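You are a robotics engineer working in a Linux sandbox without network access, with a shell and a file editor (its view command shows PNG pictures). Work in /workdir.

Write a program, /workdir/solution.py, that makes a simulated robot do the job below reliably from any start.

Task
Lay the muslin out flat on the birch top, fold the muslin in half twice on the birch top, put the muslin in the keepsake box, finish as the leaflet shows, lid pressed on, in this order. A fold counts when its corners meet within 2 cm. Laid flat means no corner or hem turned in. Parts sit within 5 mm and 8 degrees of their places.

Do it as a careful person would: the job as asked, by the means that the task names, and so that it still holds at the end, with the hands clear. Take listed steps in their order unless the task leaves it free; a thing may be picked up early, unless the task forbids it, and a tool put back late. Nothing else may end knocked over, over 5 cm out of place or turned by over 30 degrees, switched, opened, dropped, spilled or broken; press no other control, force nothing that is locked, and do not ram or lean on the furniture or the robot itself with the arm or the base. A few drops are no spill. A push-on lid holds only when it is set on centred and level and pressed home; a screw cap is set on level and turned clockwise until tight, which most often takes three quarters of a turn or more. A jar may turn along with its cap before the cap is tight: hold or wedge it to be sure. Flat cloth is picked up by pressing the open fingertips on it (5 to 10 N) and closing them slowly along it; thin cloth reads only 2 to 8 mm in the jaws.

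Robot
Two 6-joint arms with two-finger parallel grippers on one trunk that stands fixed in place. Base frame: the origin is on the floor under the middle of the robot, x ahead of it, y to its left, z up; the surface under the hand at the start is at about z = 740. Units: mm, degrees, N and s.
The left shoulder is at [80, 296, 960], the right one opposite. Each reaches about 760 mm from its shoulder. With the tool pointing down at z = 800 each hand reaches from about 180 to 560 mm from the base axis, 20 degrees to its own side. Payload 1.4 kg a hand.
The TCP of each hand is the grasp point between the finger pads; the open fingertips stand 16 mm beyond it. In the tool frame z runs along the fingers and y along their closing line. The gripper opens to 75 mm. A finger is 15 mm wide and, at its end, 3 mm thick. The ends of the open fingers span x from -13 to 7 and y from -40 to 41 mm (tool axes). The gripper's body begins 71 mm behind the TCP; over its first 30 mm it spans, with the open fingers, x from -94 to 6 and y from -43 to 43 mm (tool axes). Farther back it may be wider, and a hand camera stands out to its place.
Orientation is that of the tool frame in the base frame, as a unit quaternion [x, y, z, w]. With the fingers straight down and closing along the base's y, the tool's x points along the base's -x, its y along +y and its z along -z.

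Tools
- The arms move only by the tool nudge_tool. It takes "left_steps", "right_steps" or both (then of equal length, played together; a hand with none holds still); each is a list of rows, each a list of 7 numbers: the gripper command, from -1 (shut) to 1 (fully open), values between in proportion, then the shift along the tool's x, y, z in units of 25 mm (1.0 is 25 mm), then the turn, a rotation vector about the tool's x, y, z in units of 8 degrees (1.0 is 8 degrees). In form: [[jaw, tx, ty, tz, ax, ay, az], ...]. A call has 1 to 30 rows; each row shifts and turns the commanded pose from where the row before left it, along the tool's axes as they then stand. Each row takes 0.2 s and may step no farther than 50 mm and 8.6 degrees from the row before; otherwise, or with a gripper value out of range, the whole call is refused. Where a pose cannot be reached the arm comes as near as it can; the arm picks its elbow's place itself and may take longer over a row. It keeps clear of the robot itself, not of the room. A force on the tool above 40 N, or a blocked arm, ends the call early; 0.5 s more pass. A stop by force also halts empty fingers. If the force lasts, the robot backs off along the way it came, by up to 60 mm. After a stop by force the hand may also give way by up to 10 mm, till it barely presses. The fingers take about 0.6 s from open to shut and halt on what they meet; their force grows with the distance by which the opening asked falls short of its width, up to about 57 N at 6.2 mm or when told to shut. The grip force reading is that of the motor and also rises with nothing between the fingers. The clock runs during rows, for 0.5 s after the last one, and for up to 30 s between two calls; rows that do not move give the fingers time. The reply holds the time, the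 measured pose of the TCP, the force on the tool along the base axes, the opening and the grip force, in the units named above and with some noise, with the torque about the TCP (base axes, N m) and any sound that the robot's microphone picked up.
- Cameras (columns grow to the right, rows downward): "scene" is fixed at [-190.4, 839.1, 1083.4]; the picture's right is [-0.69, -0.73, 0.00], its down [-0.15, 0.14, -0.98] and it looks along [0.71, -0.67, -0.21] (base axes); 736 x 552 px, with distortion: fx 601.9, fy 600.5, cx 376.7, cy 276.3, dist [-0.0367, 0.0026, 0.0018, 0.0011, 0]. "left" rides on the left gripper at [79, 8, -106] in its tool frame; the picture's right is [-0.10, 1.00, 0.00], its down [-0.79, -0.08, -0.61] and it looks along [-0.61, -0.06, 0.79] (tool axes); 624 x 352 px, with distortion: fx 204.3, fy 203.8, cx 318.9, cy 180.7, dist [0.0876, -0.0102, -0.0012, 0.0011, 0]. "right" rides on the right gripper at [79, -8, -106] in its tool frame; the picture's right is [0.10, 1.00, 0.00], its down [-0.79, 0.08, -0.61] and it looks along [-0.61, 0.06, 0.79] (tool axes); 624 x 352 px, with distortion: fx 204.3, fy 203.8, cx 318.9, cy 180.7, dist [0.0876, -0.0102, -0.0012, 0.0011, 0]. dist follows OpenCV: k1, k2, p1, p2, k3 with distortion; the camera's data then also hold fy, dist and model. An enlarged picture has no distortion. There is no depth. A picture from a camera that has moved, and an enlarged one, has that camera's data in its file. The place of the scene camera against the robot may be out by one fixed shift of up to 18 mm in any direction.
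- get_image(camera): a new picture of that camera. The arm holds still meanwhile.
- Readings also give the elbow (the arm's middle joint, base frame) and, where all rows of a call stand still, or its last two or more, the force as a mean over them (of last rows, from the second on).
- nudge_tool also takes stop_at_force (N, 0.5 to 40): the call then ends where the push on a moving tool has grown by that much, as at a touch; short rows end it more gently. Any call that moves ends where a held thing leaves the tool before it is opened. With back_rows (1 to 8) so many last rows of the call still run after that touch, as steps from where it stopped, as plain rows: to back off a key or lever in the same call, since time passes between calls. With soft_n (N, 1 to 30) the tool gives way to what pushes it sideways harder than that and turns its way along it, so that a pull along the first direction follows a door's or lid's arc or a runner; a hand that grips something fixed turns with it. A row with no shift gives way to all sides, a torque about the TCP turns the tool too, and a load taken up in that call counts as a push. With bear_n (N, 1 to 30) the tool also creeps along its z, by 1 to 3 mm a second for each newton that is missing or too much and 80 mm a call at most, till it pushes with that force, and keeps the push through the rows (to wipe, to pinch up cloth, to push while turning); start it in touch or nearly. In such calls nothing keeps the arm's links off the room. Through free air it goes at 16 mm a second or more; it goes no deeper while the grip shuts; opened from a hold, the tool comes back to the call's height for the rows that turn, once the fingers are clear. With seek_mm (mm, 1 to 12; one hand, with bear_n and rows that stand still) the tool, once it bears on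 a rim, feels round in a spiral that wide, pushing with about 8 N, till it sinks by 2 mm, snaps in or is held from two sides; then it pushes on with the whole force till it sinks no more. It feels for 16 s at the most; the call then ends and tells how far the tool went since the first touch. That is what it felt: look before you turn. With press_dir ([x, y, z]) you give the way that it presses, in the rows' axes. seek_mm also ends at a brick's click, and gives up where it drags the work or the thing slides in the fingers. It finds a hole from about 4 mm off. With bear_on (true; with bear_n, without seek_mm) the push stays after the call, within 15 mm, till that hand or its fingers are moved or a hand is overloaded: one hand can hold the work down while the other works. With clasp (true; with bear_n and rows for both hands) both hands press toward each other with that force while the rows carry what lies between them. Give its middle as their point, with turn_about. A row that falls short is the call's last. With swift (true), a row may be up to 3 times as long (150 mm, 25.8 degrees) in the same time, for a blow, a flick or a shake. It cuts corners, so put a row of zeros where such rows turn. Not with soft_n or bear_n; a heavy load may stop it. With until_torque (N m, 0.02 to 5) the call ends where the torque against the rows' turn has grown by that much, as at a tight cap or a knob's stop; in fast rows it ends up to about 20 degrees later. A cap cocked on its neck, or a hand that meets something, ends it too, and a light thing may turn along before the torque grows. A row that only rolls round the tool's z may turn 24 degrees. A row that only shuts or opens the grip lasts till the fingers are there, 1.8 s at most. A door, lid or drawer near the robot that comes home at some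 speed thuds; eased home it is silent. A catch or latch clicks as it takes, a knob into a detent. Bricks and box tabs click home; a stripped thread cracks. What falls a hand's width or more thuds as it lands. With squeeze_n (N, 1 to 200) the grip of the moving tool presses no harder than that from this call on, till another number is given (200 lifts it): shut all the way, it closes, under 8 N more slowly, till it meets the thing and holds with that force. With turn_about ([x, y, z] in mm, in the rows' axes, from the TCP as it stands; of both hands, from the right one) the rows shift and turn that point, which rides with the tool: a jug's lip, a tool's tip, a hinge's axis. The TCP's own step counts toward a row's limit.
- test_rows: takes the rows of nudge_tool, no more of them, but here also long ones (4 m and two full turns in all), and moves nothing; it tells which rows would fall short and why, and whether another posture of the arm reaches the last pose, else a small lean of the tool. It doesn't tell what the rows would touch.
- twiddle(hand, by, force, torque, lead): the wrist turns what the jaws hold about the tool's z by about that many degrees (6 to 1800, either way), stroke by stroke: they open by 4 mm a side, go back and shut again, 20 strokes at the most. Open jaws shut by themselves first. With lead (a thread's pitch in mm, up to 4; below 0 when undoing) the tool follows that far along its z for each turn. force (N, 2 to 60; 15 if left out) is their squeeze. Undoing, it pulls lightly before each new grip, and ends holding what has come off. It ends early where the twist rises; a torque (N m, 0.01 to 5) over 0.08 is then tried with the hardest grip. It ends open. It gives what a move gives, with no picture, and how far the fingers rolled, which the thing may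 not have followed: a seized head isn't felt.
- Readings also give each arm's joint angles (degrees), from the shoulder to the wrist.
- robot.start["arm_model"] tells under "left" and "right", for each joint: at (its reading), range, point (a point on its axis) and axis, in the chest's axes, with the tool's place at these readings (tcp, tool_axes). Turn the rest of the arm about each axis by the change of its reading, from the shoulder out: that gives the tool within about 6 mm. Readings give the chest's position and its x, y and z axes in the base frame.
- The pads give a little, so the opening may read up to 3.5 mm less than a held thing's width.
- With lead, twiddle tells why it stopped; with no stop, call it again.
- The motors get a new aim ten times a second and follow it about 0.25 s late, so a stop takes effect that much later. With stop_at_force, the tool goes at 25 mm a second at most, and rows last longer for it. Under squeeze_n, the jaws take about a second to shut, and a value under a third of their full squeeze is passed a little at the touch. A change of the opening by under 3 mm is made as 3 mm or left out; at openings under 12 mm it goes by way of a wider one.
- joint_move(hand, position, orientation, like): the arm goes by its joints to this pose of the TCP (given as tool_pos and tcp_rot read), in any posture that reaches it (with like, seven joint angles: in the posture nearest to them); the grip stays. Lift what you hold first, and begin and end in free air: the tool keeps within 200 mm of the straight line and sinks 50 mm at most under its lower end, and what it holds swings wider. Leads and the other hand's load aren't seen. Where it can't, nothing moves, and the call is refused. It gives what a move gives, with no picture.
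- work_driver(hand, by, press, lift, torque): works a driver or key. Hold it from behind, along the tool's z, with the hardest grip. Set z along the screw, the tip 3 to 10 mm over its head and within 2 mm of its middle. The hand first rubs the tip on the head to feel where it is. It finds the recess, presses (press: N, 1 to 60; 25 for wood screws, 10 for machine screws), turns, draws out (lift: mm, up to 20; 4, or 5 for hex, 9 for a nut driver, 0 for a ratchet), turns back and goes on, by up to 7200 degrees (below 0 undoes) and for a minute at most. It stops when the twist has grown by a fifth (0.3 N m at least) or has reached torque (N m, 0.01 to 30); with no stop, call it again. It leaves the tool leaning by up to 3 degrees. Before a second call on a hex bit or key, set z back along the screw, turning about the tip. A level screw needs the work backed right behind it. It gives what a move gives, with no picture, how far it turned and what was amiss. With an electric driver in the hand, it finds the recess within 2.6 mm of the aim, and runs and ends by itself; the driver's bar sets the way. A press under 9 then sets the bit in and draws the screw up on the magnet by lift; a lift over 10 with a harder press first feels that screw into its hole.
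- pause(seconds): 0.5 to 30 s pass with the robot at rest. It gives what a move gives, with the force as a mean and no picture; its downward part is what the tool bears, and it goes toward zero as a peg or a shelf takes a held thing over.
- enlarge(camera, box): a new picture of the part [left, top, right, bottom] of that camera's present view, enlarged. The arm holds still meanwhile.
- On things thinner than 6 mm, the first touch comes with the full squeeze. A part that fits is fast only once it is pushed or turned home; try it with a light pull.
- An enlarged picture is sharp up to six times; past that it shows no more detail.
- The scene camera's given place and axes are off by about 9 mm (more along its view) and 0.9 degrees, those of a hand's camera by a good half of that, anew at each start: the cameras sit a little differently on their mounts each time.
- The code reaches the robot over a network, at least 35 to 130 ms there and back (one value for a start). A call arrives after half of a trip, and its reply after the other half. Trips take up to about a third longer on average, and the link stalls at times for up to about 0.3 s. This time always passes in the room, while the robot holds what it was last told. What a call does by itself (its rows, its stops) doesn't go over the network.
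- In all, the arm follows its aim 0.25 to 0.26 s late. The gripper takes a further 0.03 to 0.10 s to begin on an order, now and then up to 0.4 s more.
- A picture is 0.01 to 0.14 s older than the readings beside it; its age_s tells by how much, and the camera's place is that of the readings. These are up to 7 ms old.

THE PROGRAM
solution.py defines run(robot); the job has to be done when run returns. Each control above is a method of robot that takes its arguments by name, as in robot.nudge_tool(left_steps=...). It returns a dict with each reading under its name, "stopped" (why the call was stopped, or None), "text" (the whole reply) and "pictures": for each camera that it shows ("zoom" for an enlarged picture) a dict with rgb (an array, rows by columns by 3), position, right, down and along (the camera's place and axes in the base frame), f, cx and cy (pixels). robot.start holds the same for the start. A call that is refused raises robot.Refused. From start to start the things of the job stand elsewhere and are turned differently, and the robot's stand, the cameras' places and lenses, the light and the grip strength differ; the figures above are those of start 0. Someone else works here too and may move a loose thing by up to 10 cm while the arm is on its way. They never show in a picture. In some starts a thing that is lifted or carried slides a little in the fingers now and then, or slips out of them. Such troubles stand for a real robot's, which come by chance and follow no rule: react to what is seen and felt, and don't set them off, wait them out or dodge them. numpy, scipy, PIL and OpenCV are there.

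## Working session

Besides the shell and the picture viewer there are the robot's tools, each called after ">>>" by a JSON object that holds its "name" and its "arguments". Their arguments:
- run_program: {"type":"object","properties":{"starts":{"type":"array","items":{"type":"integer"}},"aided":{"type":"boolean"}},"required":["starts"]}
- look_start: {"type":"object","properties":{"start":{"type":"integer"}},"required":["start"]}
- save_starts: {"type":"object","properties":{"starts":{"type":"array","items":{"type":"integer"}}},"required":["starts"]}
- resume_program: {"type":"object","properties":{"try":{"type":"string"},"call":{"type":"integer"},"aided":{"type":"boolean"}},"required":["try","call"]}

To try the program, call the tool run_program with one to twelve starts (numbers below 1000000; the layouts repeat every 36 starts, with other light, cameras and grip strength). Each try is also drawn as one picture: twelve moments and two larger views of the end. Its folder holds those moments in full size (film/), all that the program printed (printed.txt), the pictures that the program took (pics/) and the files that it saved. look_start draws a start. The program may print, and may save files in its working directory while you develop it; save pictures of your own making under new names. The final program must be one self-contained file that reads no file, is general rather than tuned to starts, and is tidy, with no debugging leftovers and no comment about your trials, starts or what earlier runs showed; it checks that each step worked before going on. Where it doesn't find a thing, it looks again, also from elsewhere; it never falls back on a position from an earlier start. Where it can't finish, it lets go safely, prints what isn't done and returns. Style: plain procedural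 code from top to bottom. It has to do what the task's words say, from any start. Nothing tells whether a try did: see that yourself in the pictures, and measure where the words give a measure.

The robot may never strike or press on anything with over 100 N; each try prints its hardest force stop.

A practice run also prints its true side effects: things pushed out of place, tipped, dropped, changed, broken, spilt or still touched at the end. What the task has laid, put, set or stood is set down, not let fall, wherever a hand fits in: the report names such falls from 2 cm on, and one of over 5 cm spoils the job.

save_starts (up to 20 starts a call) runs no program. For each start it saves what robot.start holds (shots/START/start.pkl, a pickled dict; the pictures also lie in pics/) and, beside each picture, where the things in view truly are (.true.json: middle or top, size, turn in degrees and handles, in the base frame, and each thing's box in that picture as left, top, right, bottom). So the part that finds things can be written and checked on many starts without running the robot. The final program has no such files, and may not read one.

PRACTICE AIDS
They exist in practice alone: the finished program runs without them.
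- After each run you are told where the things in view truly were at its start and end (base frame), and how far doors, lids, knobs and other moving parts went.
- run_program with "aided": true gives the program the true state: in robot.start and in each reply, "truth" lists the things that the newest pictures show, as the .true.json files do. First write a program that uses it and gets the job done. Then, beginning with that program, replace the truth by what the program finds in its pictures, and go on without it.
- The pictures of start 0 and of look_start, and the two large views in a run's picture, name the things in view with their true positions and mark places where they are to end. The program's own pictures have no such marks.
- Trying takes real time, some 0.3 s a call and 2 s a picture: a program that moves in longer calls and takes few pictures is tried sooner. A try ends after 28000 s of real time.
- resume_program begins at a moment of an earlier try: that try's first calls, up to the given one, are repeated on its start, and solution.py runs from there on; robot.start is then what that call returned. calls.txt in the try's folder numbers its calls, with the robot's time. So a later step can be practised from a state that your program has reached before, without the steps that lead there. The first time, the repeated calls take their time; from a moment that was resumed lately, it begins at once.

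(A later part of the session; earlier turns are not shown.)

>>> {"name": "run_program", "arguments": {"starts": [0,8,12,22,26,31,29,1], "aided": true}}

```text
start 0: the program ran to its end; ended at 142 s after 107 calls; force stops 1, the hardest at 40 N; side effects: none; picture: runs/012_start0/film.png
truly, at the start (base frame, mm): muslin middle [444.0, 51.0, 758.0], its own corners [[354.0, 88.0, 747.0], [394.0, 5.0, 741.0], [508.0, -1.0, 742.0], [453.0, 124.0, 741.0]], 21% lying open; birch top top [536.0, -5.0, 740.0], turned -90.0 degrees; keepsake box inside top [375.0, 315.0, 744.0], turned -90.0 degrees; little tray middle [563.0, -230.0, 756.0], turned -98.0 degrees; tooth tin middle [582.0, -390.0, 757.0], turned 61.0 degrees; toy brick middle [463.0, -378.0, 758.0], turned -91.0 degrees; keepsake lid middle [376.0, -148.0, 769.0], turned -102.0 degrees; room light switch middle [300.0, -483.0, 1150.0], slid to -0.0 (shut 0.0, open 4.0); keepsake box middle [375.0, 315.0, 775.0], turned -90.0 degrees; lid board middle [434.0, -245.0, 743.0], turned -98.0 degrees
truly, at the end (base frame, mm): muslin middle [361.0, 100.0, 751.0], its own corners [[283.0, -46.0, 744.0], [500.0, 31.0, 751.0], [385.0, 156.0, 741.0], [286.0, 207.0, 741.0]], 51% lying open; birch top top [536.0, -5.0, 740.0], turned -90.0 degrees; keepsake box inside top [374.0, 357.0, 744.0], turned -90.0 degrees; little tray middle [563.0, -230.0, 756.0], turned -98.0 degrees; tooth tin middle [582.0, -390.0, 757.0], turned 61.0 degrees; toy brick middle [463.0, -378.0, 758.0], turned -91.0 degrees; keepsake lid middle [316.0, -242.0, 769.0], turned -90.0 degrees; keepsake box middle [374.0, 357.0, 775.0], turned -90.0 degrees; lid board middle [434.0, -245.0, 743.0], turned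 -98.0 degrees; pink baby t-shirt middle [741.0, 88.0, 770.0], its own corners (two of the hem, then the upper outer ends) [[681.0, 52.0, 742.0], [722.0, 73.0, 741.0], [817.0, 38.0, 744.0], [698.0, 179.0, 741.0]], the middle of its top edge [816.0, 132.0, 749.0], 24% lying open; leaflet middle [749.0, -275.0, 873.0], turned -90.0 degrees
truly, parts that move: room light switch slides from 0 (shut) to 4 (open) mm: -0 at the start, -0 to -0 on the way, -0 at the end; pink kit box left front ear turns from 90 (shut) to 0 (open) degrees: -0 at the start, -0 to -0 on the way, -0 at the end; pink kit box left back ear turns from 90 (shut) to 0 (open) degrees: 0 at the start, 0 to 0 on the way, 0 at the end; pink kit box left lid wing turns from 90 (shut) to 0 (open) degrees: 0 at the start, 0 to 0 on the way, 0 at the end; pink kit box left side turns from 90 (shut) to 0 (open) degrees: -0 at the start, -0 to -0 on the way, -0 at the end; pink kit box back wall turns from 90 (shut) to 0 (open) degrees: -0 at the start, -0 to -0 on the way, -0 at the end

start 8: the program ran to its end; ended at 100 s after 79 calls; force stops 0; side effects: muslin is still touched; picture: runs/012_start8/film.png
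truly, at the start (base frame, mm): muslin middle [442.0, 42.0, 759.0], its own corners [[354.0, 62.0, 745.0], [389.0, 0.0, 741.0], [499.0, -11.0, 741.0], [450.0, 140.0, 741.0]], 22% lying open; birch top top [536.0, -5.0, 740.0], turned -90.0 degrees; keepsake box inside top [375.0, 315.0, 744.0], turned -90.0 degrees; little tray middle [590.0, -187.0, 756.0], turned 88.0 degrees; tooth tin middle [554.0, -401.0, 758.0], turned -119.0 degrees; toy brick middle [599.0, -337.0, 758.0], turned -117.0 degrees; keepsake lid middle [413.0, -205.0, 769.0], turned 0.0 degrees; keepsake box middle [375.0, 315.0, 775.0], turned -90.0 degrees; lid board middle [461.0, -268.0, 743.0], turned -91.0 degrees
truly, at the end (base frame, mm): muslin middle [641.0, 92.0, 950.0], its own corners [[595.0, -39.0, 998.0], [642.0, 30.0, 802.0], [602.0, 157.0, 878.0], [599.0, 196.0, 990.0]], 22% lying open; birch top top [536.0, -5.0, 740.0], turned -90.0 degrees; little tray middle [590.0, -187.0, 756.0], turned 88.0 degrees; tooth tin middle [554.0, -401.0, 758.0], turned -119.0 degrees; toy brick middle [599.0, -337.0, 758.0], turned -117.0 degrees; keepsake lid middle [314.0, -242.0, 769.0], turned 0.0 degrees; pink baby t-shirt middle [741.0, 88.0, 770.0], its own corners (two of the hem, then the upper outer ends) [[681.0, 52.0, 742.0], [722.0, 73.0, 741.0], [817.0, 38.0, 744.0], [698.0, 179.0, 741.0]], the middle of its top edge [816.0, 132.0, 749.0], 24% lying open; leaflet middle [746.0, -279.0, 873.0], turned -88.0 degrees; leaflet middle [749.0, 470.0, 873.0], turned -90.0 degrees; keepsake box middle [374.0, 357.0, 775.0], turned -90.0 degrees; lid board middle [461.0, -268.0, 743.0], turned -91.0 degrees
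EXC Refused: row 4 steps farther than a row can; nothing moved

start 12: the program ran to its end; ended at 148 s after 107 calls; force stops 0; side effects: none; picture: runs/012_start12/film.png
truly, at the start (base frame, mm): muslin middle [470.0, 42.0, 763.0], its own corners [[390.0, 89.0, 741.0], [411.0, -9.0, 740.0], [523.0, 19.0, 741.0], [496.0, 148.0, 741.0]], 23% lying open; birch top top [536.0, -5.0, 740.0], turned -90.0 degrees; keepsake box inside top [375.0, 315.0, 744.0], turned -90.0 degrees; little tray middle [580.0, -253.0, 756.0], turned -91.0 degrees; tooth tin middle [574.0, -395.0, 758.0], turned -91.0 degrees; toy brick middle [472.0, -402.0, 758.0], turned -91.0 degrees; keepsake lid middle [403.0, -177.0, 769.0], turned -72.0 degrees; room light switch middle [300.0, -483.0, 1150.0], slid to -0.0 (shut 0.0, open 4.0); keepsake box middle [375.0, 315.0, 775.0], turned -90.0 degrees; lid board middle [454.0, -283.0, 743.0], turned -91.0 degrees
truly, at the end (base frame, mm): muslin middle [391.0, 63.0, 743.0], its own corners [[307.0, -43.0, 765.0], [490.0, -89.0, 741.0], [544.0, 175.0, 746.0], [286.0, 210.0, 750.0]], 85% lying open; birch top top [536.0, -5.0, 740.0], turned -90.0 degrees; keepsake box inside top [373.0, 357.0, 744.0], turned -90.0 degrees; little tray middle [580.0, -253.0, 756.0], turned -91.0 degrees; tooth tin middle [574.0, -395.0, 758.0], turned -91.0 degrees; toy brick middle [472.0, -402.0, 758.0], turned -91.0 degrees; keepsake lid middle [311.0, -240.0, 768.0], turned -89.0 degrees; keepsake box middle [373.0, 357.0, 775.0], turned -90.0 degrees; lid board middle [454.0, -283.0, 743.0], turned -91.0 degrees; leaflet middle [740.0, -262.0, 873.0], turned -89.0 degrees; pink baby t-shirt middle [741.0,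 88.0, 770.0], its own corners (two of the hem, then the upper outer ends) [[681.0, 52.0, 742.0], [722.0, 73.0, 741.0], [817.0, 38.0, 744.0], [698.0, 179.0, 741.0]], the middle of its top edge [816.0, 132.0, 749.0], 24% lying open; room light switch middle [300.0, -483.0, 1150.0], slid to -0.0 (shut 0.0, open 4.0)
truly, parts that move: room light switch slides from 0 (shut) to 4 (open) mm: -0 at the start, -0 to -0 on the way, -0 at the end

start 22: the program ran to its end; ended at 142 s after 107 calls; force stops 0; side effects: none; picture: runs/012_start22/film.png
truly, at the start (base frame, mm): muslin middle [480.0, 44.0, 760.0], its own corners [[392.0, 55.0, 746.0], [423.0, 11.0, 741.0], [543.0, -6.0, 742.0], [512.0, 146.0, 741.0]], 23% lying open; birch top top [536.0, -5.0, 740.0], turned -90.0 degrees; keepsake box inside top [375.0, 315.0, 744.0], turned -90.0 degrees; little tray middle [582.0, -243.0, 756.0], turned -89.0 degrees; tooth tin middle [545.0, -422.0, 756.0], turned -76.0 degrees; toy brick middle [389.0, -373.0, 758.0], turned -166.0 degrees; keepsake lid middle [369.0, -190.0, 768.0], turned -80.0 degrees; lid board middle [456.0, -277.0, 743.0], turned -89.0 degrees; keepsake box middle [375.0, 315.0, 775.0], turned -90.0 degrees
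truly, at the end (base frame, mm): muslin middle [394.0, 52.0, 743.0], its own corners [[309.0, -60.0, 751.0], [477.0, -85.0, 741.0], [555.0, 156.0, 741.0], [293.0, 207.0, 757.0]], 86% lying open; birch top top [536.0, -5.0, 740.0], turned -90.0 degrees; keepsake box inside top [375.0, 357.0, 744.0], turned -90.0 degrees; little tray middle [582.0, -243.0, 756.0], turned -89.0 degrees; tooth tin middle [545.0, -422.0, 756.0], turned -76.0 degrees; toy brick middle [389.0, -373.0, 758.0], turned -166.0 degrees; keepsake lid middle [313.0, -224.0, 768.0], turned -89.0 degrees; keepsake box middle [375.0, 357.0, 775.0], turned -90.0 degrees; lid board middle [456.0, -277.0, 743.0], turned -89.0 degrees; leaflet middle [736.0, -267.0, 873.0], turned -90.0 degrees; pink baby t-shirt middle [741.0, 88.0, 770.0], its own corners (two of the hem, then the upper outer ends) [[681.0, 52.0, 742.0], [722.0, 73.0, 741.0], [817.0, 38.0, 744.0], [698.0, 179.0, 741.0]], the middle of its top edge [816.0, 132.0, 749.0], 24% lying open; room light switch middle [300.0, -483.0, 1150.0], slid to -0.0 (shut 0.0, open 4.0)
truly, parts that move: room light switch slides from 0 (shut) to 4 (open) mm: -0 at the start, -0 to -0 on the way, -0 at the end

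start 26: the program ran to its end; ended at 144 s after 108 calls; force stops 0; side effects: none; picture: runs/012_start26/film.png
truly, at the start (base frame, mm): muslin middle [486.0, 31.0, 763.0], its own corners [[399.0, 41.0, 744.0], [445.0, -4.0, 741.0], [539.0, -44.0, 748.0], [494.0, 129.0, 743.0]], 21% lying open; birch top top [536.0, -5.0, 740.0], turned -90.0 degrees; keepsake box inside top [375.0, 315.0, 744.0], turned -90.0 degrees; little tray middle [599.0, -212.0, 755.0], turned 87.0 degrees; tooth tin middle [599.0, -374.0, 757.0], turned -76.0 degrees; toy brick middle [502.0, -390.0, 758.0], turned -15.0 degrees; keepsake lid middle [388.0, -153.0, 769.0], turned 66.0 degrees; keepsake box middle [375.0, 315.0, 775.0], turned -90.0 degrees; lid board middle [433.0, -262.0, 743.0], turned -90.0 degrees; pink baby t-shirt middle [741.0, 88.0, 770.0], its own corners (two of the hem, then the upper outer ends) [[681.0, 52.0, 742.0], [722.0, 73.0, 741.0], [817.0, 38.0, 744.0], [698.0, 179.0, 741.0]], the middle of its top edge [816.0, 132.0, 749.0], 24% lying open
truly, at the end (base frame, mm): muslin middle [402.0, 86.0, 742.0], its own corners [[270.0, -42.0, 761.0], [529.0, -50.0, 741.0], [537.0, 222.0, 749.0], [271.0, 216.0, 747.0]], 94% lying open; birch top top [536.0, -5.0, 740.0], turned -90.0 degrees; keepsake box inside top [373.0, 358.0, 744.0], turned -90.0 degrees; little tray middle [599.0, -212.0, 755.0], turned 87.0 degrees; tooth tin middle [599.0, -374.0, 757.0], turned -76.0 degrees; toy brick middle [502.0, -390.0, 758.0], turned -15.0 degrees; keepsake lid middle [312.0, -242.0, 769.0], turned 90.0 degrees; keepsake box middle [373.0, 358.0, 775.0], turned -90.0 degrees; lid board middle [433.0, -262.0, 743.0], turned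 -90.0 degrees; leaflet middle [749.0, -275.0, 873.0], turned -90.0 degrees; pink baby t-shirt middle [741.0, 88.0, 770.0], its own corners (two of the hem, then the upper outer ends) [[681.0, 52.0, 742.0], [722.0, 73.0, 741.0], [817.0, 38.0, 744.0], [698.0, 179.0, 741.0]], the middle of its top edge [816.0, 132.0, 749.0], 24% lying open; room light switch middle [300.0, -483.0, 1150.0], slid to -0.0 (shut 0.0, open 4.0)
truly, parts that move: room light switch slides from 0 (shut) to 4 (open) mm: -0 at the start, -0 to -0 on the way, -0 at the end

start 31: the program ran to its end; ended at 108 s after 79 calls; force stops 0; side effects: muslin is still touched; picture: runs/012_start31/film.png
truly, at the start (base frame, mm): muslin middle [441.0, 32.0, 762.0], its own corners [[361.0, 60.0, 741.0], [390.0, -15.0, 741.0], [501.0, -31.0, 741.0], [474.0, 121.0, 741.0]], 23% lying open; birch top top [536.0, -5.0, 740.0], turned -90.0 degrees; keepsake box inside top [375.0, 315.0, 744.0], turned -90.0 degrees; little tray middle [562.0, -208.0, 756.0], turned -82.0 degrees; tooth tin middle [590.0, -371.0, 758.0], turned -149.0 degrees; toy brick middle [471.0, -403.0, 752.0], turned 97.0 degrees; keepsake lid middle [390.0, -238.0, 769.0], turned -82.0 degrees; keepsake box middle [375.0, 315.0, 775.0], turned -90.0 degrees; lid board middle [441.0, -256.0, 743.0], turned -82.0 degrees
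truly, at the end (base frame, mm): muslin middle [637.0, 104.0, 944.0], its own corners [[595.0, -36.0, 994.0], [653.0, 53.0, 783.0], [609.0, 160.0, 870.0], [602.0, 191.0, 989.0]], 19% lying open; birch top top [536.0, -5.0, 740.0], turned -90.0 degrees; little tray middle [562.0, -208.0, 756.0], turned -82.0 degrees; tooth tin middle [590.0, -371.0, 758.0], turned -149.0 degrees; toy brick middle [471.0, -403.0, 752.0], turned 97.0 degrees; keepsake lid middle [313.0, -241.0, 769.0], turned -90.0 degrees; pink baby t-shirt middle [741.0, 88.0, 770.0], its own corners (two of the hem, then the upper outer ends) [[681.0, 52.0, 742.0], [722.0, 73.0, 741.0], [817.0, 38.0, 744.0], [698.0, 179.0, 741.0]], the middle of its top edge [816.0, 132.0, 749.0], 24% lying open; leaflet middle [741.0, -236.0, 873.0], turned -90.0 degrees; leaflet middle [749.0, 470.0, 873.0], turned -90.0 degrees; keepsake box middle [373.0, 361.0, 775.0], turned -92.0 degrees; lid board middle [441.0, -256.0, 743.0], turned -82.0 degrees
EXC Refused: row 4 steps farther than a row can; nothing moved

start 29: the program ran to its end; ended at 134 s after 106 calls; force stops 0; side effects: none; picture: runs/012_start29/film.png
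truly, at the start (base frame, mm): muslin middle [473.0, 27.0, 759.0], its own corners [[389.0, 49.0, 745.0], [432.0, -26.0, 741.0], [535.0, 10.0, 741.0], [506.0, 140.0, 741.0]], 24% lying open; birch top top [536.0, -5.0, 740.0], turned -90.0 degrees; keepsake box inside top [375.0, 315.0, 744.0], turned -90.0 degrees; little tray middle [608.0, -179.0, 755.0], turned -89.0 degrees; tooth tin middle [568.0, -394.0, 758.0], turned -88.0 degrees; toy brick middle [510.0, -414.0, 758.0], turned 73.0 degrees; keepsake lid middle [430.0, -158.0, 769.0], turned 174.0 degrees; keepsake box middle [375.0, 315.0, 775.0], turned -90.0 degrees; lid board middle [443.0, -288.0, 743.0], turned -88.0 degrees
truly, at the end (base frame, mm): muslin middle [411.0, 86.0, 742.0], its own corners [[283.0, -53.0, 749.0], [544.0, -43.0, 743.0], [543.0, 229.0, 744.0], [278.0, 212.0, 741.0]], 93% lying open; birch top top [536.0, -5.0, 740.0], turned -90.0 degrees; keepsake box inside top [372.0, 357.0, 744.0], turned -90.0 degrees; little tray middle [608.0, -179.0, 755.0], turned -89.0 degrees; tooth tin middle [568.0, -394.0, 758.0], turned -88.0 degrees; toy brick middle [510.0, -414.0, 758.0], turned 73.0 degrees; keepsake lid middle [309.0, -242.0, 768.0], turned 180.0 degrees; keepsake box middle [372.0, 357.0, 775.0], turned -90.0 degrees; lid board middle [443.0, -288.0, 743.0], turned -88.0 degrees; pink baby t-shirt middle [741.0, 88.0, 770.0], its own corners (two of the hem, then the upper outer ends) [[681.0, 52.0, 742.0], [722.0, 73.0, 741.0], [817.0, 38.0, 744.0], [698.0, 179.0, 741.0]], the middle of its top edge [816.0, 132.0, 749.0], 24% lying open; leaflet middle [749.0, -275.0, 873.0], turned -90.0 degrees; room light switch middle [300.0, -483.0, 1150.0], slid to -0.0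 (shut 0.0, open 4.0)
truly, parts that move: room light switch slides from 0 (shut) to 4 (open) mm: -0 at the start, -0 to -0 on the way, -0 at the end

start 1: the program ran to its end; ended at 130 s after 94 calls; force stops 0; side effects: none; picture: runs/012_start1/film.png
truly, at the start (base frame, mm): muslin middle [498.0, 35.0, 757.0], its own corners [[409.0, 68.0, 747.0], [444.0, -17.0, 741.0], [557.0, -56.0, 743.0], [523.0, 100.0, 742.0]], 26% lying open; birch top top [536.0, -5.0, 740.0], turned -90.0 degrees; keepsake box inside top [375.0, 315.0, 744.0], turned -90.0 degrees; little tray middle [573.0, -213.0, 756.0], turned -110.0 degrees; tooth tin middle [591.0, -372.0, 758.0], turned -119.0 degrees; toy brick middle [407.0, -381.0, 758.0], turned 104.0 degrees; keepsake lid middle [345.0, -224.0, 769.0], turned -7.0 degrees; keepsake box middle [375.0, 315.0, 775.0], turned -90.0 degrees; lid board middle [435.0, -260.0, 743.0], turned -91.0 degrees
truly, at the end (base frame, mm): muslin middle [525.0, 157.0, 751.0], its own corners [[443.0, 174.0, 741.0], [461.0, 82.0, 741.0], [528.0, 254.0, 741.0], [529.0, 199.0, 747.0]], 25% lying open; birch top top [536.0, -5.0, 740.0], turned -90.0 degrees; little tray middle [573.0, -213.0, 756.0], turned -110.0 degrees; tooth tin middle [591.0, -372.0, 758.0], turned -119.0 degrees; toy brick middle [407.0, -381.0, 758.0], turned 104.0 degrees; keepsake lid middle [314.0, -230.0, 769.0], turned 0.0 degrees; keepsake box middle [370.0, 360.0, 775.0], turned -91.0 degrees; pink baby t-shirt middle [741.0, 88.0, 770.0], its own corners (two of the hem, then the upper outer ends) [[681.0, 52.0, 742.0], [722.0, 73.0, 741.0], [817.0, 38.0, 744.0], [698.0, 179.0, 741.0]], the middle of its top edge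 [816.0, 132.0, 749.0], 24% lying open; lid board middle [435.0, -260.0, 743.0], turned -91.0 degrees; leaflet middle [749.0, 470.0, 873.0], turned -90.0 degrees; pink kit box left side middle [529.0, 68.0, 411.0], turned to -0.0 degrees (shut 90.0, open 0.0); pink kit box left back ear middle [530.0, 159.0, 411.0], turned to 0.0 degrees (shut 90.0, open 0.0); pink kit box left lid wing middle [540.0, 247.0, 411.0], turned to 0.0 degrees (shut 90.0, open 0.0); pink kit box left front ear middle [529.0, -24.0, 411.0], turned to -0.0 degrees (shut 90.0, open 0.0); leaflet middle [749.0, -275.0, 873.0], turned -90.0 degrees
truly, parts that move: pink kit box left back ear turns from 90 (shut) to 0 (open) degrees: 0 at the start, 0 to 0 on the way, 0 at the end; pink kit box left lid wing turns from 90 (shut) to 0 (open) degrees: 0 at the start, 0 to 0 on the way, 0 at the end; pink kit box left side turns from 90 (shut) to 0 (open) degrees: -0 at the start, -0 to -0 on the way, -0 at the end; pink kit box left front ear turns from 90 (shut) to 0 (open) degrees: -0 at the start, -0 to -0 on the way, -0 at the end; pink kit box back wall turns from 90 (shut) to 0 (open) degrees: -0 at the start, -0 to -0 on the way, -0 at the end; pink kit box front wall turns from 90 (shut) to 0 (open) degrees: -0 at the start, -0 to -0 on the way, -0 at the end; pink kit box lid turns from 90 (shut) to 0 (open) degrees: -0 at the start, -0 to -0 on the way, -0 at the end
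```

```bash
cd /workdir && ls runs | tail -20 && wc -l src/*.py dev/*.py
```

```text
010_start33
010_start34
010_start5
010_start8
011_start0
011_start1
011_start12
011_start22
011_start26
011_start29
011_start31
011_start8
012_start0
012_start1
012_start12
012_start22
012_start26
012_start29
012_start31
012_start8
   257 src/p1_arm.py
   269 src/p2_see.py
    39 dev/ba.py
    51 dev/ba2.py
     1 dev/cals.py
    40 dev/dbg.py
    66 dev/design.py
    17 dev/e1.py
    17 dev/e2.py
    21 dev/e3.py
    57 dev/e4.py
    12 dev/e5.py
    30 dev/e6.py
    23 dev/e7.py
    90 dev/fit0.py
    36 dev/kin.py
    98 dev/lib0.py
    64 dev/lib1.py
    11 dev/mkcal.py
    18 dev/mont.py
    22 dev/off.py
   526 dev/sol.py
    15 dev/t1.py
    20 dev/t2.py
    16 dev/t3.py
    21 dev/t4.py
    19 dev/t5.py
     5 dev/t6.py
    27 dev/t7.py
    10 dev/t8.py
    14 dev/tab.py
     9 dev/v.py
     1 dev/x0.py
    58 dev/x1.py
  1980 total
```

```bash
cd /workdir && cat src/p1_arm.py
```

```text
"""Lay out and fold the muslin, pack the keepsake box as the leaflet shows, and press its lid on.

Lengths are in mm and angles in degrees, in the base frame. A pose is (position, rotation matrix).
"""
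import cv2
import numpy as np
from scipy.ndimage import map_coordinates
from scipy.spatial.transform import Rotation

HANDS = ('left', 'right')
SIDE = {'left': 1, 'right': -1}
X, Y, Z = np.eye(3)
TABLE = 740.
FINGERTIP = 16.
JOINT_RANGE = np.array([[-140, 140], [-88, 118], [16, 175], [-88, 88], [-88, 88], [-118, 118.]])

STATE = {}                                          # the robot and its newest readings
AIM = {}                                            # each hand's commanded pose, as the motors read
JAW = {}                                            # each hand's commanded opening
ERROR = {hand: np.zeros(15) for hand in HANDS}      # joint offsets, camera shift and turn, shoulder shift
THINGS = {}                                         # the pose in which each thing was last seen


# ---------------------------------------------------------------- geometry

def turn(vector):
    return cv2.Rodrigues(np.radians(np.asarray(vector, float)))[0]


def turn_vector(rotation):
    return Rotation.from_matrix(rotation).as_rotvec(degrees=True)


def unit(vector):
    return vector / np.linalg.norm(vector)


def distance(a, b):
    return np.linalg.norm(np.asarray(a)[..., :2] - np.asarray(b)[..., :2], axis=-1)


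def bearing(vector):
    return np.degrees(np.arctan2(vector[1], vector[0]))


def heading(yaw):
    return turn(yaw * Z)[:, 0]


def wrap(angle, period=360):
    return (angle + period / 2) % period - period / 2


def at_height(point, z):
    return np.array([point[0], point[1], z], float)


def downward(yaw=0., pitch=0., roll=0.):
    """A tool that points down, faces along yaw, and has its fingertips swung forward by pitch."""
    return turn(yaw * Z) @ turn(-pitch * Y) @ turn(roll * X) @ np.diag([-1., 1., -1.])


# ---------------------------------------------------------------- kinematics

def shoulder(hand):
    return np.array([60., 300. * SIDE[hand], 960.])


def azimuth(hand, point):
    return bearing(np.asarray(point)[:2] - shoulder(hand)[:2])


def tool_pose(hand, q):
    rotation = turn(q[0] * Z)
    position = shoulder(hand) + rotation @ [20, 0, 0]
    for angle, link in zip(q[1:4], ([0, 0, 264.2], [-59.8, 0, 245], [0, 0, 73.8])):
        rotation = rotation @ turn(angle * Y)
        position = position + rotation @ link
    rotation = rotation @ turn(q[4] * X) @ turn(q[5] * Z)
    return position + rotation @ [44.1, 0, 166.6], rotation


def joints(hand, pose):
    """The joint angles for a pose; beyond the arm's length, those of the stretched arm."""
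    position, rotation = pose
    wrist = position - rotation @ [44.1, 0, 166.6] - shoulder(hand)
    swing = bearing(wrist)
    local = turn(-swing * Z) @ rotation
    side = np.degrees(np.arcsin(-local[1, 2]))
    pitch = np.degrees(np.arctan2(local[0, 2], local[2, 2])) % 360
    roll = bearing((turn(-side * X) @ turn(-pitch * Y) @ local)[:, 0])
    out = np.hypot(*wrist[:2]) - 20 - 73.8 * np.sin(np.radians(pitch))
    up = wrist[2] - 73.8 * np.cos(np.radians(pitch))
    bend = np.arccos(np.clip((out ** 2 + up ** 2 - 264.2 ** 2 - 252.2 ** 2) / (2 * 264.2 * 252.2), -1, 1))
    upper = np.degrees(np.arctan2(out, up) - np.arctan2(252.2 * np.sin(bend), 264.2 + 252.2 * np.cos(bend)))
    elbow = np.degrees(bend) + 13.72
    return np.array([swing, upper, elbow, pitch - upper - elbow, side, roll])


def slack(q, error):
    """How far the joints truly stand from their readings: fixed offsets and the elbow's sag."""
    return error[:6] + [0, 0, .55 * np.sin(np.radians(q[1] + q[2] - 14)), 0, 0, 0]


def true_pose(hand, q, error=None):
    error = ERROR[hand] if error is None else error
    position, rotation = tool_pose(hand, q + slack(q, error))
    return position + error[12:], rotation


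def read_joints(hand, pose):
    q = joints(hand, (pose[0] - ERROR[hand][12:], pose[1]))
    return q - slack(q, ERROR[hand])


def reachable(hand, pose, margin=3.):
    q = read_joints(hand, pose)
    return bool(np.all(q > JOINT_RANGE[:, 0] + margin) and np.all(q < JOINT_RANGE[:, 1] - margin) and q[2] > 35)


def leaning(hand, position, rotation):
    """That pose, leant outward as little as the arm needs to reach it."""
    axis = heading(azimuth(hand, position) - 90)
    for lean in range(0, 70, 2):
        pose = np.asarray(position, float), turn(lean * axis) @ rotation
        if reachable(hand, pose):
            return pose
    raise RuntimeError(f'the {hand} hand cannot reach {np.round(position)}')


def pitched(hand, ends, yaw, least=0):
    """The pose with the fingers' ends at that point, closing level, and pitched as little as the arm needs."""
    for pitch in range(least, 50, 2):
        rotation = downward(yaw, pitch)
        pose = ends - rotation @ [0, 0, FINGERTIP], rotation
        if reachable(hand, pose, 5) and reachable(hand, (pose[0] + 25 * Z, rotation), 2):
            return pose
    return None


def raised(hand, pose, height):
    return leaning(hand, pose[0] + height * Z, pose[1])


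# ---------------------------------------------------------------- motion

def reading(hand):
    reply = STATE['reply']
    return np.array(reply[hand + '_tool_pos'], float), Rotation.from_quat(reply[hand + '_tcp_rot']).as_matrix()


def where(hand):
    return true_pose(hand, joints(hand, reading(hand)))


def aimed(hand):
    return true_pose(hand, joints(hand, AIM[hand]))


def opening(hand):
    return STATE['reply'][hand + '_gripper_width']


def step_count(a, b, step):
    angle = np.linalg.norm(turn_vector(a[1].T @ b[1]))
    return max(1, int(np.ceil(max(np.linalg.norm(b[0] - a[0]) / step, angle / min(7.5, step / 4 + 2)))))


def between(a, b, part):
    return a[0] + (b[0] - a[0]) * part, a[1] @ turn(turn_vector(a[1].T @ b[1]) * part)


def route(hand, a, b, step=40., count=None):
    """Poses along the straight line from a to b; by way of the joints where that is out of reach."""
    count = count or step_count(a, b, step)
    path = [between(a, b, (i + 1) / count) for i in range(count)]
    if all(reachable(hand, pose, .5) for pose in path[:-1]):
        return path
    first, last = read_joints(hand, a), read_joints(hand, b)
    while True:
        path = [true_pose(hand, first + (last - first) * (i + 1) / count) for i in range(count)]
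        if all(step_count(u, v, step) == 1 for u, v in zip([a] + path, path)):
            return path
        count += 1


def play(paths, jaws=None, rest=0, **options):
    """Runs the hands along paths of true poses, with an opening for each row. False if they were stopped."""
    count = max(len(path) for path in paths.values()) + rest
    for first in range(0, count, 30):
        steps = {}
        for hand, path in paths.items():
            widths = np.atleast_1d((jaws or {}).get(hand, JAW[hand]))
            rows = steps[hand + '_steps'] = []
            for i in range(first, min(first + 30, count)):
                position, rotation = AIM[hand]
                AIM[hand] = tool_pose(hand, read_joints(hand, path[min(i, len(path) - 1)]))
                JAW[hand] = float(widths[min(i, len(widths) - 1)])
                shift = rotation.T @ (AIM[hand][0] - position) / 25
                spin = turn_vector(rotation.T @ AIM[hand][1]) / 8
                rows.append([JAW[hand] / 37.5 - 1] + np.round(np.r_[shift, spin], 6).tolist())
        reply = STATE['reply'] = STATE['robot'].nudge_tool(**steps, **options)
        if reply['stopped'] or 'as far as' in reply['text']:
            AIM.update({hand: reading(hand) for hand in paths})
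            return False
    return True


def move(hand, *poses, step=40., jaw=None, rest=0, **options):
    path = [aimed(hand)]
    for pose in poses:
        path += route(hand, path[-1], pose, step)
    return play({hand: path[1:]}, None if jaw is None else {hand: jaw}, rest, **options)


def shift(hand, offset, **options):
    position, rotation = aimed(hand)
    return move(hand, leaning(hand, position + offset, rotation), **options)


def move_both(poses, step=40., jaw=None, rest=0, count=None, **options):
    count = count or max(step_count(aimed(hand), pose, step) for hand, pose in poses.items())
    paths = {hand: route(hand, aimed(hand), pose, step, count) for hand, pose in poses.items()}
    return play(paths, None if jaw is None else dict.fromkeys(poses, jaw), rest, **options)


def corrected(hand, pose, gain=.85):
    """The hand's aim, moved on by what the hand still lacks of that pose."""
    (position, rotation), aim = where(hand), aimed(hand)
    return aim[0] + gain * (pose[0] - position), turn(gain * turn_vector(pose[1] @ rotation.T)) @ aim[1]


def home_in(poses, tolerance=2.5, rounds=3):
    for _ in range(rounds):
        off = {hand: pose for hand, pose in poses.items() if np.linalg.norm(pose[0] - where(hand)[0]) > tolerance}
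        if not off:
            return
        move_both({hand: corrected(hand, pose) for hand, pose in off.items()}, step=15)


def grip(hand, width, rows=1, **options):
    play({hand: [aimed(hand)] * rows}, {hand: np.linspace(JAW[hand], width, rows + 1)[1:]}, **options)
    return opening(hand)


def steady(*hands):
    """A dying wiggle of all joints, which works off their friction so that the hands come to their aims."""
    swings = np.outer([1, 1, -.9, -.9, .7, .7, -.5, -.5, .3, .3, -.15, 0], [.7, 1, -1, 1, 1, 1])
    play({hand: [true_pose(hand, joints(hand, AIM[hand]) + swing) for swing in swings] for hand in hands})


def rest_pose(hand):
    return np.array([280., 300. * SIDE[hand], 980.]), downward()


def park(hand, **options):
    move(hand, leaning(hand, *rest_pose(hand)), **options)
```

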